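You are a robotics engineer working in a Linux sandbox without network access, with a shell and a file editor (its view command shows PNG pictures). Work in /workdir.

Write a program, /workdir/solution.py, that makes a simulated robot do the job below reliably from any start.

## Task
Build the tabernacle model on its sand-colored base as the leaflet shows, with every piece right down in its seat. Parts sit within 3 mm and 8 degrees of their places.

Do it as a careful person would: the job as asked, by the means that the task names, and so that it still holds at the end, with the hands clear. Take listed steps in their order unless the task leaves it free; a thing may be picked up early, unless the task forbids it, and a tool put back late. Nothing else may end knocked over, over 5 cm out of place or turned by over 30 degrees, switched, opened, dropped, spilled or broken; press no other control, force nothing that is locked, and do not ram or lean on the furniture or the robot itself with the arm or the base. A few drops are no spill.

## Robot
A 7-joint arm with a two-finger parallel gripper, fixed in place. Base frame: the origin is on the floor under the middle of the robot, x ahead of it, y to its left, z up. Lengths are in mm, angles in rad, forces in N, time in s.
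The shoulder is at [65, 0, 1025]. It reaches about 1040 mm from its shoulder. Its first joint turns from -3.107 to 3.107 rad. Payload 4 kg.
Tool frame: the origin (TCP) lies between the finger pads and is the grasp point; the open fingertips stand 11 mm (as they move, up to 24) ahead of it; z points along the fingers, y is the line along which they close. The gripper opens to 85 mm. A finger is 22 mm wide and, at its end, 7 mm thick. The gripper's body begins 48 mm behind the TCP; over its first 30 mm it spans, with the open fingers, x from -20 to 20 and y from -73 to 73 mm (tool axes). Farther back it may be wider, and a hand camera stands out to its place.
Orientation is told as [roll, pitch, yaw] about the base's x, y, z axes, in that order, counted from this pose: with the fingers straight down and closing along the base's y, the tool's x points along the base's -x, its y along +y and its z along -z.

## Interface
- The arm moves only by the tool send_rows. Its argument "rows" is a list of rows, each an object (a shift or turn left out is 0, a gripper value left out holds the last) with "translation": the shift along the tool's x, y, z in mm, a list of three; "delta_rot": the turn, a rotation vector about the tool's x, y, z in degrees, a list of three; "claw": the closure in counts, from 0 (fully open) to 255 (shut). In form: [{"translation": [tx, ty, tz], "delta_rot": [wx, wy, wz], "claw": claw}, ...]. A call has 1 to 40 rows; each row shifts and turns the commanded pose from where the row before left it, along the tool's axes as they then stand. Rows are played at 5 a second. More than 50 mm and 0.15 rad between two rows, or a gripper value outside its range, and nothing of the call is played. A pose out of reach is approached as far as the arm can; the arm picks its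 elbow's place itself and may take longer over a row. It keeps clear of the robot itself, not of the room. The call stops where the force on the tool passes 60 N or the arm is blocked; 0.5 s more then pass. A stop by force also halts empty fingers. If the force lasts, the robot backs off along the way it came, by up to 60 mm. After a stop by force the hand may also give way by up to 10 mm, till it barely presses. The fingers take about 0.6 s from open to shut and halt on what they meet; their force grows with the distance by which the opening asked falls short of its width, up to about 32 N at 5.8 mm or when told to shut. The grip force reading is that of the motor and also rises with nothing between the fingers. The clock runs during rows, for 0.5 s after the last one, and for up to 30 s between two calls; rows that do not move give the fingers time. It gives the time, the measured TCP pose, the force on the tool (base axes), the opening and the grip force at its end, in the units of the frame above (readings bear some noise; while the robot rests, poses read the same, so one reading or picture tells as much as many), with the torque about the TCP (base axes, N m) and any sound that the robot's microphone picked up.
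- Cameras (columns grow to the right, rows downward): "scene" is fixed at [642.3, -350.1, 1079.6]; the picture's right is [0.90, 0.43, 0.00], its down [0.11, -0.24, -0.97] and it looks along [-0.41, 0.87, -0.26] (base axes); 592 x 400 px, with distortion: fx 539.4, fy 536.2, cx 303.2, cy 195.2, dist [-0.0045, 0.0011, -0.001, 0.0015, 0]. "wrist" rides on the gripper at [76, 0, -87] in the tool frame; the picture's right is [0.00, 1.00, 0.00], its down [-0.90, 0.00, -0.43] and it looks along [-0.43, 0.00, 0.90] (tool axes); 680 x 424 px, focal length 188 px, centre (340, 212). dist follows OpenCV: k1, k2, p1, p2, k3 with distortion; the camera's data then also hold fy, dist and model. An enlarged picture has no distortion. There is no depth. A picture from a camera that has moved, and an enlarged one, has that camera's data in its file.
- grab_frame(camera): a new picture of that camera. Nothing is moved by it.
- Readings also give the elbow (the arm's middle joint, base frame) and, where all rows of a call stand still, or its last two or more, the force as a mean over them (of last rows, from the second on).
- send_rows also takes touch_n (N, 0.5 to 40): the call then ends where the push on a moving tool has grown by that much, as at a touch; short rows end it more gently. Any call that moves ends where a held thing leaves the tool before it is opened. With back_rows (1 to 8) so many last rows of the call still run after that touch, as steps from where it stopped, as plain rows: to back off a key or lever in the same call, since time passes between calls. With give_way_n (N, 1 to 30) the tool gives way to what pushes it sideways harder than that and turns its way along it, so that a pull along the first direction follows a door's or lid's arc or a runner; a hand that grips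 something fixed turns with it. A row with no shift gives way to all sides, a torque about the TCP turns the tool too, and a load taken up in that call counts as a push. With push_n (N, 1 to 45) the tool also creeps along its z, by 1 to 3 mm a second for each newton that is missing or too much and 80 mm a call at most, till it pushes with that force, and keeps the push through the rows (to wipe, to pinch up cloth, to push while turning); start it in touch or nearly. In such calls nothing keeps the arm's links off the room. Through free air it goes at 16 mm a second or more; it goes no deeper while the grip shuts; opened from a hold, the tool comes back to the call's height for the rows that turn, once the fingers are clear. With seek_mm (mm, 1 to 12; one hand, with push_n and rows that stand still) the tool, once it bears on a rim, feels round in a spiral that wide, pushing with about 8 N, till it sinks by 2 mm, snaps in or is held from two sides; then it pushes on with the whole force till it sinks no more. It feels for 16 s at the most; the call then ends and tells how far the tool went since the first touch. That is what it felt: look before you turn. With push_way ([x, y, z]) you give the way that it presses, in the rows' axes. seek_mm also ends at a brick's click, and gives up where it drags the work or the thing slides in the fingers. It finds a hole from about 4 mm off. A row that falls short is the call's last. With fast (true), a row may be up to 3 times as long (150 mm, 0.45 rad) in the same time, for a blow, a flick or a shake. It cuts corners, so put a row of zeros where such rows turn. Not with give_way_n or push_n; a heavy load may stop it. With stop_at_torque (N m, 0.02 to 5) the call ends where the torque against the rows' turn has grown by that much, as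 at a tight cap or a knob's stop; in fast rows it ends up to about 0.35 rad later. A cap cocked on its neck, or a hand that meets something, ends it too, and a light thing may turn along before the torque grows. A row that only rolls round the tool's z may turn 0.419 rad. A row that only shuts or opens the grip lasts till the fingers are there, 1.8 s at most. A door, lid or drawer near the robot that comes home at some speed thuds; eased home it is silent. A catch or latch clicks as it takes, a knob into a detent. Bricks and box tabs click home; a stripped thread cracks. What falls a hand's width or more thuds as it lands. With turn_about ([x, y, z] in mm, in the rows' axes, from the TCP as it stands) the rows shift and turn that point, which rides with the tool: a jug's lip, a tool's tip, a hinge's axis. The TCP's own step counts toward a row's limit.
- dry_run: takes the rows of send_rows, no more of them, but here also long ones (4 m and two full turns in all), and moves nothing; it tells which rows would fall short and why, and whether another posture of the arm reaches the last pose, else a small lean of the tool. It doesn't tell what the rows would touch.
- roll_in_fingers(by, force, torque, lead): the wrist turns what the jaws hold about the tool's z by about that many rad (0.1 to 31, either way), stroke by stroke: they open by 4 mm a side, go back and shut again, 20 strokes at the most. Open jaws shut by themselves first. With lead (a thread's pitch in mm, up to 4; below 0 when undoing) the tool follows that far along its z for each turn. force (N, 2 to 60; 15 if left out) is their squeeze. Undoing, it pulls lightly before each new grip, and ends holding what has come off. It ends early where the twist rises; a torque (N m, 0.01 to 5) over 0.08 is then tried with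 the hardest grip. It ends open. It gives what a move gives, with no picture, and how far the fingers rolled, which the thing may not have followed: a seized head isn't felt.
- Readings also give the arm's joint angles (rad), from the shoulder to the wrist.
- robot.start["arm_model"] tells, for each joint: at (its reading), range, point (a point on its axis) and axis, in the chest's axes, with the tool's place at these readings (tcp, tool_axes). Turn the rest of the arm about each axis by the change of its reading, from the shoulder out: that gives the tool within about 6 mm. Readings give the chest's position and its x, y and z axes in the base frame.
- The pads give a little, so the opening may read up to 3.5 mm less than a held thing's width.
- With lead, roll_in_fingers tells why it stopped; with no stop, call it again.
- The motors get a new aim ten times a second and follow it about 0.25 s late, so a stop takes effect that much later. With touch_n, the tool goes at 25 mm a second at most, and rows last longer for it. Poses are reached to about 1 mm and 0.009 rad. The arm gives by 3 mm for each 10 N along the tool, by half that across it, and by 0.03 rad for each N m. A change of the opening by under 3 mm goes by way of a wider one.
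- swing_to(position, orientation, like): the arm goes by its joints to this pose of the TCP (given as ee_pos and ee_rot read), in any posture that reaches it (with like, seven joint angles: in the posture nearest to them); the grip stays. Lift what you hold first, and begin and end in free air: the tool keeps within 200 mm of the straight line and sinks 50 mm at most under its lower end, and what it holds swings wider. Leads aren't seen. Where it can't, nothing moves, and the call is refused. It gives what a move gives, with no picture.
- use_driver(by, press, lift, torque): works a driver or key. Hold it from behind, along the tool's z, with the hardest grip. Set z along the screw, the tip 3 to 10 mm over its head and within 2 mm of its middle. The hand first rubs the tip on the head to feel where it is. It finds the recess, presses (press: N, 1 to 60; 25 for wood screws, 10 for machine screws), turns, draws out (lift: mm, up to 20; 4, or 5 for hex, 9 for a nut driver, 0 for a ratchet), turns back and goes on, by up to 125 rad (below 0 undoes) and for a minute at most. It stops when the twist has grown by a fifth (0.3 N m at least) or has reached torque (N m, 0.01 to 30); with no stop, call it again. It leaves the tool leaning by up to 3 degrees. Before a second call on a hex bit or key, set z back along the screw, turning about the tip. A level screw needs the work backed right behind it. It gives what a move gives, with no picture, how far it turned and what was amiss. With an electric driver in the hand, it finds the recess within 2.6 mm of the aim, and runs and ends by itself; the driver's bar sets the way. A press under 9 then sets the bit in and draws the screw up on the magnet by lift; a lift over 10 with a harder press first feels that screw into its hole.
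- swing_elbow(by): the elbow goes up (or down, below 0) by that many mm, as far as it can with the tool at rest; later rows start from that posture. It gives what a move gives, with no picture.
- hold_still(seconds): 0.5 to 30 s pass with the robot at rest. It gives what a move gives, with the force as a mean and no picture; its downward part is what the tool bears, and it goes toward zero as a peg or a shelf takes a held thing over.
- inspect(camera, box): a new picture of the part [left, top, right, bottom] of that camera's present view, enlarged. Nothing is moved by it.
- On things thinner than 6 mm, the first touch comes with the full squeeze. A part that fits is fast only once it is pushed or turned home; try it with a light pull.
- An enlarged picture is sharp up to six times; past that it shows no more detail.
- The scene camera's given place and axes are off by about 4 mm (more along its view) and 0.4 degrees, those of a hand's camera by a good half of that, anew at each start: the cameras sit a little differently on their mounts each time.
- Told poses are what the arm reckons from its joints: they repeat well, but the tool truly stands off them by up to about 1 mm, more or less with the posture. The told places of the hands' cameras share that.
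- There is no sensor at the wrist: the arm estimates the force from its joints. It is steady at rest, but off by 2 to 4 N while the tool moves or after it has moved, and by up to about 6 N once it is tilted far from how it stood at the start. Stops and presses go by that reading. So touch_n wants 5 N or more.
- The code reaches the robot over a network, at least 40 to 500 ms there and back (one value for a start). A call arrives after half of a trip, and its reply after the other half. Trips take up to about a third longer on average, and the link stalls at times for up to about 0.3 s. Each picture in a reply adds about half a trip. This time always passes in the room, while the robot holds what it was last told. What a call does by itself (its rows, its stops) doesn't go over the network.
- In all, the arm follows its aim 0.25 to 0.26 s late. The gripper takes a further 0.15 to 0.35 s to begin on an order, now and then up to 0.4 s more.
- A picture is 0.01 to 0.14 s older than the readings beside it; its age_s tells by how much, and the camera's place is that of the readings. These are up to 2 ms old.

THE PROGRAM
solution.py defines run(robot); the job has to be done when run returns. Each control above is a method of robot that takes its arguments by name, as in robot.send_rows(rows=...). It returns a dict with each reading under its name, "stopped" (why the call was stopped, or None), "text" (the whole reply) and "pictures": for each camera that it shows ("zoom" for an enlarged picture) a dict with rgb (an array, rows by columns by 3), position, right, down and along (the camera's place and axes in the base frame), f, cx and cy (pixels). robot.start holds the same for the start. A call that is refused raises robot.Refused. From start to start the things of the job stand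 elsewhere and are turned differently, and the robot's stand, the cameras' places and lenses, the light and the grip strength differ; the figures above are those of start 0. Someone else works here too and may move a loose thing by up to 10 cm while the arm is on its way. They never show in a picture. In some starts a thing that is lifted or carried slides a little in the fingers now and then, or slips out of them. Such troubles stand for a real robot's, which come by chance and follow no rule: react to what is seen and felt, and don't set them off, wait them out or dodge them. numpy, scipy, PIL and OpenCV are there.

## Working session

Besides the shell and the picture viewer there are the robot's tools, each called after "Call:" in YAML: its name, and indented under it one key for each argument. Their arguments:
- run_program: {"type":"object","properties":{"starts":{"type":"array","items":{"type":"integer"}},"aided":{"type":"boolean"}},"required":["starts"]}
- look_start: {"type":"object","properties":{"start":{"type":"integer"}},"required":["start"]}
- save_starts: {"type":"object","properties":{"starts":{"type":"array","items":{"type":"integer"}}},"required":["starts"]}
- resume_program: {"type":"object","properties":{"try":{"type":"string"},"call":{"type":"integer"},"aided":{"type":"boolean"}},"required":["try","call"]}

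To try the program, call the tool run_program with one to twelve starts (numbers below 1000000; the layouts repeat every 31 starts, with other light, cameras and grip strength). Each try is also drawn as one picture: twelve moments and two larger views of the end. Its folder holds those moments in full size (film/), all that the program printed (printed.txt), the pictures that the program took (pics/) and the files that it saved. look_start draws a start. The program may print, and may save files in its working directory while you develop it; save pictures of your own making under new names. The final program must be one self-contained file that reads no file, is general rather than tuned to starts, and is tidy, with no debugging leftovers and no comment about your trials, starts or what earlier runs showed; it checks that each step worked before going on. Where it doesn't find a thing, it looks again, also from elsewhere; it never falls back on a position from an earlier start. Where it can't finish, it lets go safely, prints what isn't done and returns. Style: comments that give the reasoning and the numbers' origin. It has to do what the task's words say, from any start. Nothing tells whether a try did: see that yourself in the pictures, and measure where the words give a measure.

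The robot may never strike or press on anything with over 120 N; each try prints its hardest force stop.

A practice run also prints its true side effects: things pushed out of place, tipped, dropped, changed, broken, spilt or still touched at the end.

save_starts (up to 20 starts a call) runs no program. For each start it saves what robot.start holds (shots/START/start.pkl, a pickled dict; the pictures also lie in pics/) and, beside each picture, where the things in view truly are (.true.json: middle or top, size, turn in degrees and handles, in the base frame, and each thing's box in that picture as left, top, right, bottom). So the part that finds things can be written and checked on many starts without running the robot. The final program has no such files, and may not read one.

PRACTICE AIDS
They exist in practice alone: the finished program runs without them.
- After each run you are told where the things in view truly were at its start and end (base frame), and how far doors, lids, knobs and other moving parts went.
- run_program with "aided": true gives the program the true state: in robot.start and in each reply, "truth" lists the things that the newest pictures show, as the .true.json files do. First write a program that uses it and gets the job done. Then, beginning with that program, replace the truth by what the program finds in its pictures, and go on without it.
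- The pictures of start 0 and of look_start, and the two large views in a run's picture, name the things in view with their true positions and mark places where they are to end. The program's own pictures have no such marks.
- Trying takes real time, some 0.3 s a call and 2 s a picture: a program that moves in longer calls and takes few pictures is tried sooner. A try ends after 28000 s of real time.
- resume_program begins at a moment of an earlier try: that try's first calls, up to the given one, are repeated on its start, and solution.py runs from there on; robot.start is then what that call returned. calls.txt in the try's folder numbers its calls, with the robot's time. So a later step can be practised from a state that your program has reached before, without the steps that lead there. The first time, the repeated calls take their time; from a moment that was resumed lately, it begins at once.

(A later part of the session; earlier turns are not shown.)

Call:
run_program:
  starts: [62,63,64,65,66,67,69,70,71,72,73,74]
  aided: true

```text
start 62: the program ran to its end; ended at 1024 s after 502 calls; force stops 0; side effects: none; picture: runs/021_start62/film.png
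truly, at the start (base frame, mm): tabernacle base middle [354.0, 498.0, 749.0], turned -39.0 degrees; long wall middle [114.0, 630.0, 784.0], turned -46.0 degrees; long wall middle [144.0, 659.0, 784.0], turned -46.0 degrees; long wall middle [174.0, 688.0, 784.0], turned -46.0 degrees; long wall middle [204.0, 718.0, 784.0], turned -46.0 degrees; short wall middle [84.0, 600.0, 784.0], turned -46.0 degrees; pillar middle [492.0, 271.0, 786.0], turned -38.0 degrees; pillar middle [519.0, 305.0, 786.0], turned -38.0 degrees; veil middle [24.0, 541.0, 776.0], turned -46.0 degrees; pillar middle [546.0, 340.0, 786.0], turned -38.0 degrees; pillar middle [574.0, 375.0, 786.0], turned -38.0 degrees; door screen middle [54.0, 571.0, 776.0], turned -46.0 degrees; ark chest middle [309.0, 287.0, 755.0], turned 89.0 degrees; winged ark cover middle [150.0, 435.0, 755.0], turned -119.0 degrees; incense altar middle [241.0, 460.0, 760.0], turned -118.0 degrees; bronze altar middle [416.0, 141.0, 758.0], turned 102.0 degrees
truly, at the end (base frame, mm): tabernacle base middle [354.0, 498.0, 749.0], turned -39.0 degrees; long wall middle [304.0, 599.0, 786.0], turned -40.0 degrees; long wall middle [382.0, 534.0, 786.0], turned -40.0 degrees; long wall middle [245.0, 528.0, 786.0], turned -40.0 degrees; long wall middle [324.0, 463.0, 786.0], turned -39.0 degrees; short wall middle [240.0, 593.0, 786.0], turned -130.0 degrees; pillar middle [309.0, 573.0, 788.0], turned 2.0 degrees; pillar middle [272.0, 528.0, 788.0], turned -43.0 degrees; veil middle [291.0, 551.0, 794.0], turned -130.0 degrees; pillar middle [404.0, 494.0, 788.0], turned -21.0 degrees; pillar middle [368.0, 449.0, 788.0], turned 11.0 degrees; door screen middle [386.0, 472.0, 794.0], turned -130.0 degrees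; ark chest middle [265.0, 572.0, 763.0], turned 140.0 degrees; winged ark cover middle [265.0, 572.0, 787.0], turned 140.0 degrees; incense altar middle [313.0, 531.0, 768.0], turned -40.0 degrees; bronze altar middle [458.0, 413.0, 766.0], turned 141.0 degrees
[305] door screen: it doesn't seem to sit right after the release
seated 19 calls 502 real 1799 cpu 319

start 63: the program ran to its end; ended at 871 s after 437 calls; force stops 0; side effects: none; picture: runs/021_start63/film.png
truly, at the start (base frame, mm): tabernacle base middle [443.0, 508.0, 749.0], turned -49.0 degrees; long wall middle [214.0, 654.0, 784.0], turned -46.0 degrees; long wall middle [244.0, 684.0, 784.0], turned -46.0 degrees; long wall middle [274.0, 713.0, 784.0], turned -46.0 degrees; long wall middle [304.0, 743.0, 784.0], turned -46.0 degrees; short wall middle [184.0, 625.0, 784.0], turned -46.0 degrees; pillar middle [594.0, 306.0, 786.0], turned -44.0 degrees; pillar middle [625.0, 338.0, 786.0], turned -44.0 degrees; veil middle [124.0, 566.0, 776.0], turned -46.0 degrees; pillar middle [655.0, 369.0, 786.0], turned -44.0 degrees; pillar middle [686.0, 401.0, 786.0], turned -44.0 degrees; door screen middle [154.0, 596.0, 776.0], turned -46.0 degrees; ark chest middle [257.0, 464.0, 755.0], turned -48.0 degrees; winged ark cover middle [433.0, 357.0, 755.0], turned -146.0 degrees; incense altar middle [451.0, 310.0, 760.0], turned -112.0 degrees; bronze altar middle [497.0, 198.0, 758.0], turned 21.0 degrees
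truly, at the end (base frame, mm): tabernacle base middle [443.0, 508.0, 749.0], turned -49.0 degrees; long wall middle [410.0, 615.0, 786.0], turned -49.0 degrees; long wall middle [477.0, 539.0, 786.0], turned -48.0 degrees; long wall middle [340.0, 555.0, 786.0], turned 132.0 degrees; long wall middle [408.0, 478.0, 786.0], turned -49.0 degrees; short wall middle [345.0, 619.0, 786.0], turned -139.0 degrees; pillar middle [410.0, 589.0, 788.0], turned -8.0 degrees; pillar middle [367.0, 550.0, 788.0], turned 3.0 degrees; veil middle [389.0, 570.0, 794.0], turned -139.0 degrees; pillar middle [492.0, 496.0, 788.0], turned -32.0 degrees; pillar middle [449.0, 458.0, 788.0], turned 3.0 degrees; door screen middle [471.0, 477.0, 794.0], turned -139.0 degrees; ark chest middle [366.0, 595.0, 763.0], turned -48.0 degrees; winged ark cover middle [366.0, 595.0, 787.0], turned 132.0 degrees; incense altar middle [408.0, 547.0, 768.0], turned -49.0 degrees; bronze altar middle [532.0, 407.0, 766.0], turned 41.0 degrees
seated 19 calls 437 real 1557 cpu 210

start 64: the program ran to its end; ended at 2097 s after 904 calls; force stops 0; side effects: none; picture: runs/021_start64/film.png
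truly, at the start (base frame, mm): tabernacle base middle [285.0, 477.0, 749.0], turned -46.0 degrees; long wall middle [83.0, 678.0, 784.0], turned -46.0 degrees; long wall middle [114.0, 707.0, 784.0], turned -46.0 degrees; long wall middle [144.0, 736.0, 784.0], turned -46.0 degrees; long wall middle [174.0, 765.0, 784.0], turned -46.0 degrees; short wall middle [53.0, 649.0, 784.0], turned -46.0 degrees; pillar middle [412.0, 307.0, 786.0], turned -54.0 degrees; pillar middle [448.0, 333.0, 786.0], turned -54.0 degrees; veil middle [-8.0, 591.0, 776.0], turned -46.0 degrees; pillar middle [484.0, 359.0, 786.0], turned -54.0 degrees; pillar middle [519.0, 385.0, 786.0], turned -54.0 degrees; door screen middle [22.0, 620.0, 776.0], turned -46.0 degrees; ark chest middle [137.0, 408.0, 755.0], turned -118.0 degrees; winged ark cover middle [228.0, 264.0, 755.0], turned 83.0 degrees; incense altar middle [90.0, 381.0, 760.0], turned 156.0 degrees; bronze altar middle [356.0, 133.0, 758.0], turned 129.0 degrees
truly, at the end (base frame, mm): tabernacle base middle [285.0, 477.0, 749.0], turned -46.0 degrees; long wall middle [247.0, 584.0, 786.0], turned -46.0 degrees; long wall middle [318.0, 510.0, 786.0], turned -46.0 degrees; long wall middle [181.0, 520.0, 786.0], turned 134.0 degrees; long wall middle [252.0, 446.0, 786.0], turned -46.0 degrees; short wall middle [183.0, 585.0, 786.0], turned -136.0 degrees; pillar middle [250.0, 557.0, 788.0], turned -18.0 degrees; pillar middle [208.0, 517.0, 788.0], turned -97.0 degrees; veil middle [229.0, 537.0, 794.0], turned -137.0 degrees; pillar middle [335.0, 467.0, 788.0], turned -59.0 degrees; pillar middle [293.0, 427.0, 788.0], turned 4.0 degrees; door screen middle [314.0, 448.0, 794.0], turned -136.0 degrees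; winged ark cover middle [206.0, 562.0, 787.0], turned 134.0 degrees; bronze altar middle [378.0, 380.0, 766.0], turned 133.0 degrees; lampstand middle [267.0, 466.0, 775.0], turned 134.0 degrees; basin foot middle [341.0, 419.0, 762.0], turned -61.0 degrees
[617] laver basin: it isn't in sight
[789] laver basin: it isn't in sight
[899] laver basin: the arm didn't arrive (stopped in row 3: the arm was blocked (arm near the robot'
[899] Stopped: the laver basin could not be seated. Not done: laver basin
seated 18 calls 901 real 2994 cpu 656

start 65: the program ran to its end; ended at 1102 s after 504 calls; force stops 0; side effects: none; picture: runs/021_start65/film.png
truly, at the start (base frame, mm): tabernacle base middle [452.0, 477.0, 749.0], turned -43.0 degrees; long wall middle [214.0, 622.0, 784.0], turned -52.0 degrees; long wall middle [247.0, 648.0, 784.0], turned -52.0 degrees; long wall middle [281.0, 673.0, 784.0], turned -52.0 degrees; long wall middle [314.0, 699.0, 784.0], turned -52.0 degrees; short wall middle [181.0, 597.0, 784.0], turned -52.0 degrees; pillar middle [588.0, 270.0, 786.0], turned -47.0 degrees; pillar middle [620.0, 300.0, 786.0], turned -47.0 degrees; veil middle [114.0, 546.0, 776.0], turned -52.0 degrees; pillar middle [652.0, 330.0, 786.0], turned -47.0 degrees; pillar middle [683.0, 360.0, 786.0], turned -47.0 degrees; door screen middle [147.0, 571.0, 776.0], turned -52.0 degrees; ark chest middle [186.0, 438.0, 755.0], turned 104.0 degrees; winged ark cover middle [278.0, 368.0, 755.0], turned -163.0 degrees; incense altar middle [493.0, 178.0, 760.0], turned 48.0 degrees; bronze altar middle [382.0, 379.0, 758.0], turned -132.0 degrees
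truly, at the end (base frame, mm): tabernacle base middle [452.0, 477.0, 749.0], turned -43.0 degrees; long wall middle [408.0, 581.0, 786.0], turned -43.0 degrees; long wall middle [482.0, 512.0, 786.0], turned -43.0 degrees; long wall middle [345.0, 513.0, 786.0], turned -43.0 degrees; long wall middle [420.0, 444.0, 786.0], turned -43.0 degrees; short wall middle [343.0, 578.0, 786.0], turned -133.0 degrees; pillar middle [412.0, 554.0, 788.0], turned -14.0 degrees; pillar middle [372.0, 512.0, 788.0], turned -40.0 degrees; veil middle [392.0, 533.0, 794.0], turned -133.0 degrees; pillar middle [502.0, 470.0, 788.0], turned -51.0 degrees; pillar middle [463.0, 428.0, 788.0], turned 10.0 degrees; door screen middle [482.0, 449.0, 794.0], turned -133.0 degrees; ark chest middle [367.0, 556.0, 763.0], turned 137.0 degrees; winged ark cover middle [366.0, 556.0, 787.0], turned 137.0 degrees; incense altar middle [413.0, 513.0, 768.0], turned 137.0 degrees; bronze altar middle [551.0, 386.0, 766.0], turned -132.0 degrees
[405] long wall: the arm didn't arrive (stopped in row 9: the held thing left the tool; the commande
seated 19 calls 504 real 1925 cpu 293

start 66: the program ran to its end; ended at 969 s after 472 calls; force stops 0; side effects: none; picture: runs/021_start66/film.png
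truly, at the start (base frame, mm): tabernacle base middle [544.0, 23.0, 749.0], turned -90.0 degrees; long wall middle [493.0, 297.0, 784.0], turned -90.0 degrees; long wall middle [535.0, 297.0, 784.0], turned -90.0 degrees; long wall middle [577.0, 297.0, 784.0], turned -90.0 degrees; long wall middle [619.0, 297.0, 784.0], turned -90.0 degrees; short wall middle [451.0, 298.0, 784.0], turned -90.0 degrees; pillar middle [575.0, -208.0, 786.0], turned -88.0 degrees; pillar middle [619.0, -207.0, 786.0], turned -88.0 degrees; veil middle [367.0, 298.0, 776.0], turned -90.0 degrees; pillar middle [663.0, -205.0, 786.0], turned -88.0 degrees; pillar middle [707.0, -203.0, 786.0], turned -88.0 degrees; door screen middle [409.0, 298.0, 776.0], turned -90.0 degrees; ark chest middle [393.0, 80.0, 755.0], turned 32.0 degrees; winged ark cover middle [648.0, -10.0, 755.0], turned -168.0 degrees; incense altar middle [382.0, 138.0, 760.0], turned -123.0 degrees; bronze altar middle [352.0, -203.0, 758.0], turned 76.0 degrees
truly, at the end (base frame, mm): tabernacle base middle [544.0, 23.0, 749.0], turned -90.0 degrees; long wall middle [591.0, 126.0, 786.0], turned -90.0 degrees; long wall middle [591.0, 24.0, 786.0], turned -90.0 degrees; long wall middle [499.0, 127.0, 786.0], turned -90.0 degrees; long wall middle [498.0, 25.0, 786.0], turned -90.0 degrees; short wall middle [545.0, 172.0, 786.0], turned -180.0 degrees; pillar middle [574.0, 105.0, 788.0], turned -116.0 degrees; pillar middle [515.0, 105.0, 788.0], turned -83.0 degrees; veil middle [545.0, 105.0, 794.0], turned 180.0 degrees; pillar middle [574.0, -18.0, 788.0], turned -89.0 degrees; pillar middle [516.0, -17.0, 788.0], turned -133.0 degrees; door screen middle [544.0, -18.0, 794.0], turned 180.0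 degrees; ark chest middle [545.0, 139.0, 763.0], turned 90.0 degrees; winged ark cover middle [545.0, 138.0, 787.0], turned -90.0 degrees; incense altar middle [544.0, 76.0, 768.0], turned -90.0 degrees; bronze altar middle [544.0, -111.0, 766.0], turned 90.0 degrees
seated 19 calls 472 real 1781 cpu 240

start 67: the program ran to its end; ended at 997 s after 439 calls; force stops 0; side effects: none; picture: runs/021_start67/film.png
truly, at the start (base frame, mm): tabernacle base middle [445.0, 343.0, 749.0], turned -48.0 degrees; long wall middle [240.0, 548.0, 784.0], turned -43.0 degrees; long wall middle [269.0, 579.0, 784.0], turned -43.0 degrees; long wall middle [298.0, 609.0, 784.0], turned -43.0 degrees; long wall middle [326.0, 640.0, 784.0], turned -43.0 degrees; short wall middle [211.0, 518.0, 784.0], turned -43.0 degrees; pillar middle [569.0, 127.0, 786.0], turned -55.0 degrees; pillar middle [605.0, 152.0, 786.0], turned -55.0 degrees; veil middle [153.0, 456.0, 776.0], turned -43.0 degrees; pillar middle [641.0, 178.0, 786.0], turned -55.0 degrees; pillar middle [677.0, 203.0, 786.0], turned -55.0 degrees; door screen middle [182.0, 487.0, 776.0], turned -43.0 degrees; ark chest middle [190.0, 319.0, 755.0], turned 2.0 degrees; winged ark cover middle [324.0, 281.0, 755.0], turned 9.0 degrees; incense altar middle [307.0, 172.0, 760.0], turned 152.0 degrees; bronze altar middle [431.0, 145.0, 758.0], turned -156.0 degrees
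truly, at the end (base frame, mm): tabernacle base middle [445.0, 343.0, 749.0], turned -48.0 degrees; long wall middle [410.0, 450.0, 786.0], turned -48.0 degrees; long wall middle [478.0, 374.0, 786.0], turned -48.0 degrees; long wall middle [342.0, 389.0, 786.0], turned -48.0 degrees; long wall middle [410.0, 312.0, 786.0], turned -47.0 degrees; short wall middle [345.0, 453.0, 786.0], turned -138.0 degrees; pillar middle [411.0, 423.0, 788.0], turned -77.0 degrees; pillar middle [368.0, 384.0, 788.0], turned -40.0 degrees; veil middle [390.0, 404.0, 794.0], turned -138.0 degrees; pillar middle [493.0, 332.0, 788.0], turned -41.0 degrees; pillar middle [451.0, 293.0, 788.0], turned -102.0 degrees; door screen middle [472.0, 313.0, 794.0], turned -138.0 degrees; ark chest middle [367.0, 429.0, 763.0], turned -48.0 degrees; winged ark cover middle [368.0, 429.0, 787.0], turned -48.0 degrees; incense altar middle [409.0, 382.0, 768.0], turned -138.0 degrees; bronze altar middle [535.0, 243.0, 766.0], turned -138.0 degrees
seated 19 calls 439 real 1664 cpu 221

start 69: the program ran to its end; ended at 985 s after 434 calls; force stops 0; side effects: none; picture: runs/021_start69/film.png
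truly, at the start (base frame, mm): tabernacle base middle [542.0, 499.0, 749.0], turned -42.0 degrees; long wall middle [273.0, 635.0, 784.0], turned -45.0 degrees; long wall middle [302.0, 665.0, 784.0], turned -45.0 degrees; long wall middle [332.0, 695.0, 784.0], turned -45.0 degrees; long wall middle [361.0, 725.0, 784.0], turned -45.0 degrees; short wall middle [243.0, 605.0, 784.0], turned -45.0 degrees; pillar middle [632.0, 268.0, 786.0], turned -41.0 degrees; pillar middle [661.0, 302.0, 786.0], turned -41.0 degrees; veil middle [185.0, 545.0, 776.0], turned -45.0 degrees; pillar middle [689.0, 335.0, 786.0], turned -41.0 degrees; pillar middle [718.0, 368.0, 786.0], turned -41.0 degrees; door screen middle [214.0, 575.0, 776.0], turned -45.0 degrees; ark chest middle [345.0, 331.0, 755.0], turned -162.0 degrees; winged ark cover middle [448.0, 412.0, 755.0], turned 90.0 degrees; incense altar middle [328.0, 423.0, 760.0], turned -175.0 degrees; bronze altar middle [393.0, 467.0, 758.0], turned -177.0 degrees
truly, at the end (base frame, mm): tabernacle base middle [542.0, 499.0, 749.0], turned -42.0 degrees; long wall middle [497.0, 602.0, 786.0], turned -43.0 degrees; long wall middle [572.0, 534.0, 786.0], turned -42.0 degrees; long wall middle [435.0, 534.0, 786.0], turned 138.0 degrees; long wall middle [510.0, 466.0, 786.0], turned 138.0 degrees; short wall middle [432.0, 599.0, 786.0], turned -133.0 degrees; pillar middle [501.0, 575.0, 788.0], turned -44.0 degrees; pillar middle [462.0, 533.0, 788.0], turned -35.0 degrees; veil middle [481.0, 554.0, 794.0], turned -132.0 degrees; pillar middle [592.0, 492.0, 788.0], turned -41.0 degrees; pillar middle [553.0, 450.0, 788.0], turned -89.0 degrees; door screen middle [572.0, 471.0, 794.0], turned -132.0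 degrees; ark chest middle [456.0, 577.0, 763.0], turned 138.0 degrees; winged ark cover middle [456.0, 577.0, 787.0], turned 138.0 degrees; incense altar middle [503.0, 535.0, 768.0], turned -133.0 degrees; bronze altar middle [641.0, 408.0, 766.0], turned 138.0 degrees
seated 19 calls 434 real 1656 cpu 215

start 70: the program ran to its end; ended at 931 s after 456 calls; force stops 0; side effects: none; picture: runs/021_start70/film.png
truly, at the start (base frame, mm): tabernacle base middle [359.0, 412.0, 749.0], turned -45.0 degrees; long wall middle [100.0, 541.0, 784.0], turned -47.0 degrees; long wall middle [131.0, 569.0, 784.0], turned -47.0 degrees; long wall middle [161.0, 598.0, 784.0], turned -47.0 degrees; long wall middle [192.0, 627.0, 784.0], turned -47.0 degrees; short wall middle [69.0, 512.0, 784.0], turned -47.0 degrees; pillar middle [525.0, 176.0, 786.0], turned -31.0 degrees; pillar middle [548.0, 213.0, 786.0], turned -31.0 degrees; veil middle [8.0, 455.0, 776.0], turned -47.0 degrees; pillar middle [571.0, 251.0, 786.0], turned -31.0 degrees; pillar middle [593.0, 289.0, 786.0], turned -31.0 degrees; door screen middle [38.0, 484.0, 776.0], turned -47.0 degrees; ark chest middle [217.0, 352.0, 755.0], turned -120.0 degrees; winged ark cover middle [170.0, 394.0, 755.0], turned 47.0 degrees; incense altar middle [153.0, 326.0, 760.0], turned -106.0 degrees; bronze altar middle [311.0, 201.0, 758.0], turned 56.0 degrees
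truly, at the end (base frame, mm): tabernacle base middle [359.0, 412.0, 749.0], turned -45.0 degrees; long wall middle [319.0, 517.0, 786.0], turned -45.0 degrees; long wall middle [391.0, 445.0, 786.0], turned -45.0 degrees; long wall middle [254.0, 452.0, 786.0], turned -45.0 degrees; long wall middle [326.0, 380.0, 786.0], turned -45.0 degrees; short wall middle [254.0, 517.0, 786.0], turned -135.0 degrees; pillar middle [321.0, 490.0, 788.0], turned -45.0 degrees; pillar middle [280.0, 449.0, 788.0], turned -25.0 degrees; veil middle [301.0, 470.0, 794.0], turned -135.0 degrees; pillar middle [408.0, 403.0, 788.0], turned -16.0 degrees; pillar middle [368.0, 362.0, 788.0], turned 22.0 degrees; door screen middle [388.0, 383.0, 794.0], turned -135.0 degrees; ark chest middle [277.0, 494.0, 763.0], turned 135.0 degrees; winged ark cover middle [277.0, 494.0, 787.0], turned -45.0 degrees; incense altar middle [322.0, 449.0, 768.0], turned -45.0 degrees; bronze altar middle [454.0, 317.0, 766.0], turned 45.0 degrees
[58] ark cover: the fingers closed to 0.0 mm instead of 8
[64] ark cover: it isn't where it was
seated 19 calls 456 real 1531 cpu 234

start 71: the program ran to its end; ended at 972 s after 488 calls; force stops 0; side effects: none; picture: runs/021_start71/film.png
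truly, at the start (base frame, mm): tabernacle base middle [396.0, 497.0, 749.0], turned -42.0 degrees; long wall middle [164.0, 632.0, 784.0], turned -44.0 degrees; long wall middle [194.0, 663.0, 784.0], turned -44.0 degrees; long wall middle [223.0, 693.0, 784.0], turned -44.0 degrees; long wall middle [252.0, 723.0, 784.0], turned -44.0 degrees; short wall middle [135.0, 602.0, 784.0], turned -44.0 degrees; pillar middle [532.0, 260.0, 786.0], turned -30.0 degrees; pillar middle [554.0, 298.0, 786.0], turned -30.0 degrees; veil middle [77.0, 542.0, 776.0], turned -44.0 degrees; pillar middle [576.0, 336.0, 786.0], turned -30.0 degrees; pillar middle [598.0, 375.0, 786.0], turned -30.0 degrees; door screen middle [106.0, 572.0, 776.0], turned -44.0 degrees; ark chest middle [178.0, 505.0, 755.0], turned 21.0 degrees; winged ark cover middle [218.0, 361.0, 755.0], turned -49.0 degrees; incense altar middle [268.0, 253.0, 760.0], turned -137.0 degrees; bronze altar middle [363.0, 295.0, 758.0], turned -40.0 degrees
truly, at the end (base frame, mm): tabernacle base middle [396.0, 497.0, 749.0], turned -42.0 degrees; long wall middle [350.0, 601.0, 786.0], turned -42.0 degrees; long wall middle [426.0, 532.0, 786.0], turned -42.0 degrees; long wall middle [288.0, 532.0, 786.0], turned 138.0 degrees; long wall middle [365.0, 464.0, 786.0], turned -42.0 degrees; short wall middle [286.0, 597.0, 786.0], turned -132.0 degrees; pillar middle [354.0, 574.0, 788.0], turned -48.0 degrees; pillar middle [316.0, 531.0, 788.0], turned -33.0 degrees; veil middle [336.0, 553.0, 794.0], turned -132.0 degrees; pillar middle [446.0, 492.0, 788.0], turned -22.0 degrees; pillar middle [408.0, 448.0, 788.0], turned 19.0 degrees; door screen middle [427.0, 471.0, 794.0], turned -132.0 degrees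; ark chest middle [310.0, 575.0, 763.0], turned -42.0 degrees; winged ark cover middle [310.0, 575.0, 787.0], turned -42.0 degrees; incense altar middle [357.0, 533.0, 768.0], turned -42.0 degrees; bronze altar middle [496.0, 408.0, 766.0], turned -42.0 degrees
seated 19 calls 488 real 1742 cpu 242

start 72: the program ran to its end; ended at 906 s after 459 calls; force stops 0; side effects: none; picture: runs/021_start72/film.png
truly, at the start (base frame, mm): tabernacle base middle [487.0, 466.0, 749.0], turned -46.0 degrees; long wall middle [242.0, 587.0, 784.0], turned -51.0 degrees; long wall middle [275.0, 613.0, 784.0], turned -51.0 degrees; long wall middle [308.0, 640.0, 784.0], turned -51.0 degrees; long wall middle [340.0, 666.0, 784.0], turned -51.0 degrees; short wall middle [210.0, 560.0, 784.0], turned -51.0 degrees; pillar middle [636.0, 241.0, 786.0], turned -46.0 degrees; pillar middle [668.0, 272.0, 786.0], turned -46.0 degrees; veil middle [145.0, 507.0, 776.0], turned -51.0 degrees; pillar middle [699.0, 302.0, 786.0], turned -46.0 degrees; pillar middle [731.0, 333.0, 786.0], turned -46.0 degrees; door screen middle [177.0, 534.0, 776.0], turned -51.0 degrees; ark chest middle [250.0, 430.0, 755.0], turned -51.0 degrees; winged ark cover middle [308.0, 345.0, 755.0], turned -31.0 degrees; incense altar middle [566.0, 234.0, 760.0], turned -127.0 degrees; bronze altar middle [551.0, 112.0, 758.0], turned -31.0 degrees
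truly, at the end (base frame, mm): tabernacle base middle [487.0, 466.0, 749.0], turned -46.0 degrees; long wall middle [447.0, 572.0, 786.0], turned -46.0 degrees; long wall middle [519.0, 499.0, 786.0], turned -46.0 degrees; long wall middle [382.0, 508.0, 786.0], turned -46.0 degrees; long wall middle [453.0, 434.0, 786.0], turned -45.0 degrees; short wall middle [383.0, 573.0, 786.0], turned -135.0 degrees; pillar middle [450.0, 545.0, 788.0], turned -59.0 degrees; pillar middle [409.0, 504.0, 788.0], turned -51.0 degrees; veil middle [430.0, 524.0, 794.0], turned -136.0 degrees; pillar middle [537.0, 457.0, 788.0], turned -38.0 degrees; pillar middle [495.0, 416.0, 788.0], turned 8.0 degrees; door screen middle [515.0, 437.0, 794.0], turned -136.0 degrees; ark chest middle [406.0, 549.0, 763.0], turned -46.0 degrees; winged ark cover middle [406.0, 550.0, 787.0], turned -45.0 degrees; incense altar middle [449.0, 504.0, 768.0], turned -46.0 degrees; bronze altar middle [581.0, 370.0, 766.0], turned -46.0 degrees
[313] laver foot: it doesn't seem to sit right after the release
seated 19 calls 459 real 1541 cpu 232

start 73: the program ran to its end; ended at 924 s after 441 calls; force stops 0; side effects: none; picture: runs/021_start73/film.png
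truly, at the start (base frame, mm): tabernacle base middle [376.0, 562.0, 749.0], turned -39.0 degrees; long wall middle [160.0, 709.0, 784.0], turned -51.0 degrees; long wall middle [193.0, 735.0, 784.0], turned -51.0 degrees; long wall middle [225.0, 761.0, 784.0], turned -51.0 degrees; long wall middle [258.0, 788.0, 784.0], turned -51.0 degrees; short wall middle [127.0, 682.0, 784.0], turned -51.0 degrees; pillar middle [477.0, 354.0, 786.0], turned -46.0 degrees; pillar middle [509.0, 385.0, 786.0], turned -46.0 degrees; veil middle [62.0, 630.0, 776.0], turned -51.0 degrees; pillar middle [541.0, 415.0, 786.0], turned -46.0 degrees; pillar middle [572.0, 446.0, 786.0], turned -46.0 degrees; door screen middle [94.0, 656.0, 776.0], turned -51.0 degrees; ark chest middle [186.0, 574.0, 755.0], turned -132.0 degrees; winged ark cover middle [265.0, 311.0, 755.0], turned 8.0 degrees; incense altar middle [161.0, 449.0, 760.0], turned 124.0 degrees; bronze altar middle [446.0, 227.0, 758.0], turned 62.0 degrees
truly, at the end (base frame, mm): tabernacle base middle [376.0, 562.0, 749.0], turned -39.0 degrees; long wall middle [326.0, 662.0, 786.0], turned 141.0 degrees; long wall middle [405.0, 599.0, 786.0], turned -39.0 degrees; long wall middle [268.0, 591.0, 786.0], turned 141.0 degrees; long wall middle [347.0, 526.0, 786.0], turned -39.0 degrees; short wall middle [262.0, 656.0, 786.0], turned -129.0 degrees; pillar middle [331.0, 636.0, 788.0], turned -19.0 degrees; pillar middle [294.0, 591.0, 788.0], turned -1.0 degrees; veil middle [313.0, 613.0, 794.0], turned -130.0 degrees; pillar middle [427.0, 558.0, 788.0], turned -35.0 degrees; pillar middle [390.0, 513.0, 788.0], turned 9.0 degrees; door screen middle [408.0, 537.0, 794.0], turned -129.0 degrees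; ark chest middle [287.0, 635.0, 763.0], turned 141.0 degrees; winged ark cover middle [286.0, 635.0, 787.0], turned -39.0 degrees; incense altar middle [335.0, 596.0, 768.0], turned 51.0 degrees; bronze altar middle [480.0, 477.0, 766.0], turned 51.0 degrees
seated 19 calls 441 real 1655 cpu 224

start 74: the program ran to its end; ended at 987 s after 447 calls; force stops 0; side effects: none; picture: runs/021_start74/film.png
truly, at the start (base frame, mm): tabernacle base middle [398.0, 368.0, 749.0], turned -45.0 degrees; long wall middle [160.0, 508.0, 784.0], turned -41.0 degrees; long wall middle [188.0, 540.0, 784.0], turned -41.0 degrees; long wall middle [215.0, 572.0, 784.0], turned -41.0 degrees; long wall middle [242.0, 604.0, 784.0], turned -41.0 degrees; short wall middle [133.0, 476.0, 784.0], turned -41.0 degrees; pillar middle [564.0, 200.0, 786.0], turned -34.0 degrees; pillar middle [588.0, 237.0, 786.0], turned -34.0 degrees; veil middle [78.0, 413.0, 776.0], turned -41.0 degrees; pillar middle [613.0, 273.0, 786.0], turned -34.0 degrees; pillar middle [637.0, 310.0, 786.0], turned -34.0 degrees; door screen middle [106.0, 444.0, 776.0], turned -41.0 degrees; ark chest middle [379.0, 210.0, 755.0], turned 31.0 degrees; winged ark cover middle [245.0, 341.0, 755.0], turned -85.0 degrees; incense altar middle [230.0, 287.0, 760.0], turned -32.0 degrees; bronze altar middle [538.0, 104.0, 758.0], turned 33.0 degrees
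truly, at the end (base frame, mm): tabernacle base middle [398.0, 368.0, 749.0], turned -45.0 degrees; long wall middle [358.0, 474.0, 786.0], turned -45.0 degrees; long wall middle [430.0, 401.0, 786.0], turned -46.0 degrees; long wall middle [292.0, 409.0, 786.0], turned -45.0 degrees; long wall middle [364.0, 337.0, 786.0], turned -45.0 degrees; short wall middle [293.0, 474.0, 786.0], turned -135.0 degrees; pillar middle [360.0, 447.0, 788.0], turned -60.0 degrees; pillar middle [320.0, 406.0, 788.0], turned -39.0 degrees; veil middle [339.0, 426.0, 794.0], turned -135.0 degrees; pillar middle [447.0, 360.0, 788.0], turned -29.0 degrees; pillar middle [406.0, 319.0, 788.0], turned 34.0 degrees; door screen middle [427.0, 339.0, 794.0], turned -135.0 degrees; ark chest middle [316.0, 451.0, 763.0], turned -45.0 degrees; winged ark cover middle [316.0, 451.0, 787.0], turned -45.0 degrees; incense altar middle [361.0, 406.0, 768.0], turned 45.0 degrees; bronze altar middle [493.0, 274.0, 766.0], turned 45.0 degrees
seated 19 calls 447 real 1775 cpu 236
```

```bash
cd /workdir/dev; L=../runs/021_start64/log.txt; grep -n "FOUND\|SCENE\|CAL" $L | cut -c1-160; grep "match\b" $L | head -60 | cut -c1-140; grep "basin" $L | cut -c1-170 | head -60
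```

```text
28:[14] CAL [ 2.05  0.04 -0.05  0.11 -0.06 -0.17] [285.52 477.75 758.02   0.     0.   -46.16] 0.630559550606778 [-0.02 -0.04] 123.06508
29:[15] SCENE [-1.72 -0.61 -0.92 -0.06 -0.15  0.32] [-0.02 -0.05] 156.08437 True
32:[21] FOUND veil [ -6.56 590.08 745.83] 134.3
34:[22] FOUND door screen [ 23.62 618.96 745.91] 134.1
37:[26] FOUND laver foot [270.33 359.19 740.01] -0.1
41:[27] FOUND bread table [242.34 316.64 739.9 ] 142.7
46:[28] FOUND ark chest [137.76 408.57 739.84] 152.3
49:[29] FOUND incense altar [ 91.06 381.26 739.98] 66.0
51:[30] FOUND lampstand [397.53 525.45 740.  ] 37.6
53:[31] FOUND ark cover [228.37 265.36 739.99] -7.1
58:[36] FOUND bronze altar [356.5  134.9  739.85] 38.4
60:[46] FOUND pillar [412.14 309.16 746.02] 8.1
62:[47] FOUND pillar [447.62 334.77 746.  ] -7.1
64:[48] FOUND pillar [483.13 360.38 745.98] 3.8
66:[49] FOUND pillar [518.51 386.25 746.01] 9.3
69:[51] FOUND laver basin [398.49 215.46 744.14] -0.3
[21]   match veil 0.73 [ -6.56 590.08 745.83  -0.43   0.29 134.32] moved [4.96 2.87] t0.5
[22]   match door screen 0.68 [ 23.62 618.96 745.91  -0.4    0.27 134.05] moved [ 8.18 -1.43] t0.4
[23]   match laver basin 0.61 [399.99 215.36 744.05  -0.09  -0.03   0.72] moved [-3.09  4.78] t0.1
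[26]   match laver foot 0.68 [270.33 359.19 740.01  -0.23   0.    -0.11] moved [-0.59  0.39] t0.0
[27]   match ark cover 0.42 [243.02 314.98 740.05  -0.03  -0.1  142.3 ] moved [1.07 0.34] t0.1
[27]   match bread table 0.68 [242.34 316.64 739.9   -0.1    0.3  142.69] moved [0.19 0.7 ] t0.2
[27]   match incense altar 0.42 [238.12 322.51 739.99  -0.12  -0.22  52.99] moved [-4.16  5.69] t0.1
[28]   match ark chest 0.73 [137.76 408.57 739.84   0.3    0.13 152.28] moved [ 0.01 -0.32] t0.3
[28]   match ark cover 0.50 [132.67 405.15 740.18   0.16   0.11 152.01] moved [-4.91 -3.65] t0.2
[28]   match lampstand 0.41 [141.53 408.97 740.     0.39  -0.35 150.98] moved [-0.04 -2.06] t0.3
[28]   match incense altar 0.34 [132.44 413.39 740.03  -0.12   0.01  63.05] moved [-6.84  3.64] t0.1
[29]   match ark cover 0.31 [ 89.84 381.15 739.98  -0.     0.01  36.73] moved [0.92 1.57] t0.2
[29]   match incense altar 0.74 [ 91.06 381.26 739.98   0.23   0.44  66.04] moved [-0.2   0.35] t0.1
[30]   match lampstand 0.76 [397.53 525.45 740.     0.04  -0.15  37.63] moved [-2.44 -2.28] t0.3
[31]   match ark cover 0.80 [228.37 265.36 739.99   0.17   0.07  -7.13] moved [-0.56 -1.26] t0.2
[32]   match laver basin 0.61 [400.03 215.37 744.03  -0.1   -0.04  -0.14] moved [ 2.6  -7.22] t0.1
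[35]   match laver basin 0.60 [400.03 215.37 744.04  -0.08  -0.04   0.83] moved [  5.22 -11.04] t0.0
[36]   match bronze altar 0.68 [356.5  134.9  739.85   0.04   0.01  38.39] moved [  2.62 -18.74] t0.3
[36]   match laver basin 0.34 [357.93 133.8  744.02  -0.03   0.01   0.91] moved [  4.23 -20.52] t0.1
[46]   match pillar 0.77 [412.14 309.16 746.02   0.09  -0.11   8.05] moved [ 4.44 -5.28] t0.1
[47]   match pillar 0.77 [447.62 334.77 746.     0.03  -0.07  -7.13] moved [-7.33  6.  ] t0.1
[48]   match pillar 0.73 [483.13 360.38 745.98   0.01  -0.08   3.84] moved [-9.11  4.89] t0.1
[49]   match pillar 0.76 [518.51 386.25 746.01   0.12  -0.06   9.27] moved [ 8.16 -3.29] t0.1
[51]   match laver basin 0.89 [398.49 215.46 744.14  -0.05   0.1   -0.25] moved [-1.53  0.07] t0.1
[53]   match ark chest 0.85 [136.79 408.3  739.46  -0.11   0.1  -27.49] moved [-0.97 -0.27] t0.3
[73]   match ark cover 0.87 [227.36 264.67 739.81   0.05  -0.22 173.13] moved [-1.01 -0.69] t0.2
[93]   match lampstand 0.85 [ 397.84  525.12  739.99    0.     -0.07 -142.29] moved [ 0.31 -0.33] t0.3
[117]   match bread table 0.77 [241.45 316.14 739.65  -0.03   0.57 142.41] moved [-0.89 -0.5 ] t0.3
[137]   match incense altar 0.90 [  89.8   381.55  739.95   -0.55    0.08 -113.95] moved [-1.26  0.29] t0.2
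[157]   match pillar 0.83 [ 412.95  307.94  746.01    0.15   -0.01 -148.98] moved [ 0.81 -1.22] t0.1
[178]   match pillar 0.82 [ 448.66  333.83  745.99    0.05   -0.06 -141.8 ] moved [ 1.04 -0.94] t0.2
[199]   match pillar 0.85 [ 484.05  359.54  745.96    0.05   -0.14 -129.97] moved [ 0.92 -0.84] t0.2
[219]   match pillar 0.82 [ 519.6   385.19  746.      0.08    0.01 -147.59] moved [ 1.09 -1.07] t0.1
[239]   match veil 0.82 [ -7.88 591.28 745.5   -0.13  -0.22 -46.39] moved [-1.32  1.2 ] t0.3
[259]   match door screen 0.81 [ 22.1  620.28 745.55  -0.11  -0.1  -46.4 ] moved [-1.52  1.31] t0.3
[281]   match bronze altar 0.84 [ 356.09  133.32  739.22   -0.19   -0.02 -141.14] moved [-0.41 -1.58] t0.3
[301]   match laver foot 0.78 [ 269.82  358.84  740.03   -0.24   -0.21 -114.42] moved [-0.51 -0.34] t0.1
[321]   match laver basin 0.93 [ 398.21  215.3   744.12   -0.19   -0.04 -155.44] moved [-0.29 -0.16] t0.1
[341]   match short wall 0.69 [ 52.42 649.92 745.57   0.27   0.56 -46.12] moved [-1.39  1.76] t0.8
[361]   match long wall 0.71 [ 83.25 678.24 745.56   0.04   0.15 -46.6 ] moved [-0.75  0.88] t1.0
[386]   match long wall 0.71 [113.79 707.19 745.59   0.02   0.06 -46.53] moved [-0.41  0.64] t1.0
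[406]   match long wall 0.84 [143.34 736.32 745.52   0.14   0.28 -46.24] moved [-1.05  0.57] t0.9
[427]   match long wall 0.85 [173.96 765.35 745.56   0.14   0.31 -46.28] moved [-0.62  0.4 ] t1.0
[23]   match laver basin 0.61 [399.99 215.36 744.05  -0.09  -0.03   0.72] moved [-3.09  4.78] t0.1
[32]   match laver basin 0.61 [400.03 215.37 744.03  -0.1   -0.04  -0.14] moved [ 2.6  -7.22] t0.1
[35]   match laver basin 0.60 [400.03 215.37 744.04  -0.08  -0.04   0.83] moved [  5.22 -11.04] t0.0
[36]   match laver basin 0.34 [357.93 133.8  744.02  -0.03   0.01   0.91] moved [  4.23 -20.52] t0.1
[51]   match laver basin 0.89 [398.49 215.46 744.14  -0.05   0.1   -0.25] moved [-1.53  0.07] t0.1
[51] FOUND laver basin [398.49 215.46 744.14] -0.3
[319] PLAN laver basin cost 2.3 w30 tilt 0 slide 0 lean 0.0/0.0 t0.3 rt1013 [398.49 215.46 744.14]
[321]   match laver basin 0.93 [ 398.21  215.3   744.12   -0.19   -0.04 -155.44] moved [-0.29 -0.16] t0.1
[328]   held laver basin 0.78 295 dfoot [ 0.06 -0.28  0.19] drot [-0.03 -0.03  0.  ] nv 2 t1.5
[332]   held laver basin 0.79 294 dfoot [ 0.03 -0.01  0.04] drot [-0.04 -0.02 -0.  ] nv 2 t1.5
[336]   held laver basin 0.77 277 dfoot [ 0.01 -0.01 -0.05] drot [-0.02 -0.02 -0.  ] nv 2 t1.2
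[339] CHECK laver basin True 0.80 164 t0.7
[448] CHECK laver basin False 0.23 167 t0.5
[450] CHECK laver basin False 0.23 167 t0.6
[452] CHECK laver basin False 0.22 167 t0.8
[454] CHECK laver basin False 0.23 167 t0.6
[466] ANYHOW laver basin 0.37 mid [248.91 474.49 750.5 ] up [-0.77  0.    0.64] spot [243.1  468.05 755.02] t8.0
[473] ANYHOW laver basin 0.19 mid [413.54 327.32 750.82] up [ 0. -0.  1.] spot [413.29 303.06 755.02] t10.2
[480] ANYHOW laver basin 0.18 mid [435.87 343.43 750.82] up [ 0. -0.  1.] spot [450.5  328.76 755.02] t9.7
[492] ANYHOW laver basin 0.28 mid [344.43 430.89 750.51] up [-0.77  0.    0.64] spot [356.43 408.29 755.02] t8.4
[499] ANYHOW laver basin 0.20 mid [450.14 353.47 750.82] up [ 0. -0.  1.] spot [484.91 355.92 755.02] t5.4
[506] ANYHOW laver basin 0.21 mid [536.39 375.6  750.82] up [-0.  0.  1.] spot [520.88 381.51 755.02] t6.1
[518] ANYHOW laver basin 0.33 mid [304.84 446.03 750.5 ] up [-0.77 -0.    0.64] spot [327.69 434.73 755.02] t10.8
[525] ANYHOW laver basin 0.42 mid [220.76 533.1  753.15] up [-0.92  0.    0.39] spot [203.36 507.81 755.02] t4.0
[532] ANYHOW laver basin 0.37 mid [219.5  536.94 752.99] up [-0.91 -0.    0.42] spot [220.76 533.1  755.02] t11.3
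[539] ANYHOW laver basin 0.22 mid [  5.53 624.14 750.51] up [-0.77  0.    0.64] spot [ 31.22 607.6  755.02] t5.0
[551] ANYHOW laver basin 0.20 mid [406.83 213.84 750.5 ] up [-0.77  0.    0.64] spot [397.52 217.66 755.02] t5.0
[558] ANYHOW laver basin 0.26 mid [138.61 697.09 750.82] up [-0.  0.  1.] spot [129.49 688.7  755.02] t6.8
[565] ANYHOW laver basin 0.26 mid [ 29.86 647.38 751.52] up [-0.21  0.    0.98] spot [ 94.13 723.78 755.02] t6.0
[577] ANYHOW laver basin 0.21 mid [  2.6  623.79 750.5 ] up [-0.77 -0.    0.64] spot [ -9.39 592.14 755.02] t4.4
[584] ANYHOW laver basin 0.34 mid [558.77 468.83 849.99] up [-1.  0. -0.] spot [487.63 554.55 755.02] t9.6
[591] ANYHOW laver basin 0.33 mid [471.72 575.74 750.82] up [-0.  0.  1.] spot [449.38 608.12 755.02] t6.8
[603] ANYHOW laver basin 0.22 mid [668.52  32.94 755.11] up [-1.  0. -0.] spot [673.92  51.79 755.02] t9.0
[610] ANYHOW laver basin 0.33 mid [374.63 696.74 750.82] up [-0. -0.  1.] spot [366.06 723.16 755.02] t12.4
[617] ANYHOW laver basin 0.24 mid [131.45 760.61 751.69] up [-0.46  0.    0.89] spot [119.75 759.59 755.02] t9.9
[617] PRINT laver basin: it isn't in sight
[638] ANYHOW laver basin 0.37 mid [246.05 474.64 750.5 ] up [-0.77 -0.    0.64] spot [241.08 469.67 755.02] t7.7
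[645] ANYHOW laver basin 0.20 mid [455.25 325.34 750.5 ] up [-0.77 -0.    0.64] spot [413.69 303.03 755.02] t10.4
[652] ANYHOW laver basin 0.20 mid [ -6.86 606.67 750.86] up [-0.  0.  1.] spot [ 14.95 627.33 755.02] t4.7
[664] ANYHOW laver basin 0.27 mid [356.75 408.06 750.82] up [0. 0. 1.] spot [357.74 408.66 755.02] t9.2
[671] ANYHOW laver basin 0.18 mid [416.18 306.62 750.5 ] up [-0.77  0.    0.64] spot [450.53 330.4  755.02] t11.2
[678] ANYHOW laver basin 0.19 mid [447.83 351.15 750.82] up [ 0. -0.  1.] spot [484.48 355.85 755.02] t10.6
[690] ANYHOW laver basin 0.30 mid [320.75 455.47 760.24] up [-0.77  0.    0.64] spot [328.14 434.73 755.02] t10.6
[697] ANYHOW laver basin 0.46 mid [219.33 533.44 750.5 ] up [-0.77  0.    0.64] spot [203.32 508.12 755.02] t4.6
[704] ANYHOW laver basin 0.22 mid [  2.87 623.61 750.49] up [-0.77 -0.    0.64] spot [-15.5  597.65 755.02] t5.0
[716] ANYHOW laver basin 0.22 mid [535.66 377.04 750.82] up [ 0. -0.  1.] spot [521.79 381.28 755.02] t6.1
[723] ANYHOW laver basin 0.20 mid [410.25 209.89 750.82] up [-0.  0.  1.] spot [397.65 218.4  755.02] t4.9
[730] ANYHOW laver basin 0.44 mid [186.57 753.14 848.85] up [-0.97 -0.    0.26] spot [117.5  701.37 755.02] t6.5
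[737] ANYHOW laver basin 0.48 mid [126.96 816.19 844.72] up [-0.99  0.   -0.13] spot [186.57 753.14 755.02] t7.8
[749] ANYHOW laver basin 0.24 mid [471.33 603.86 750.82] up [ 0. -0.  1.] spot [502.78 581.41 755.02] t11.6
[756] ANYHOW laver basin 0.31 mid [483.54 601.92 750.83] up [-0.  0.  1.] spot [452.5  637.48 755.02] t7.6
[763] ANYHOW laver basin 0.31 mid [378.95 700.98 750.82] up [ 0. -0.  1.] spot [373.52 699.43 755.02] t12.7
[775] ANYHOW laver basin 0.22 mid [668.57  31.95 755.11] up [-1.  0. -0.] spot [680.49  55.07 755.02] t11.4
[782] ANYHOW laver basin 0.31 mid [381.31 719.58 750.49] up [-0.77 -0.    0.64] spot [371.31 740.22 755.02] t13.6
[789] ANYHOW laver basin 0.26 mid [ 59.33 675.36 754.38] up [-0.53  0.    0.85] spot [119.99 759.55 755.02] t8.4
[789] PRINT laver basin: it isn't in sight
[810] ANYHOW laver basin 0.19 mid [412.81 325.44 750.82] up [ 0. -0.  1.] spot [413.51 302.94 755.02] t11.8
[817] ANYHOW laver basin 0.22 mid [536.01 376.39 750.82] up [-0. -0.  1.] spot [521.99 380.03 755.02] t6.0
[824] ANYHOW laver basin 0.22 mid [ 47.12 665.19 750.51] up [-0.77  0.    0.64] spot [ 40.16 661.99 755.02] t6.0
[836] ANYHOW laver basin 0.30 mid [344.49 430.24 750.51] up [-0.77  0.    0.64] spot [353.45 405.63 755.02] t10.3
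```

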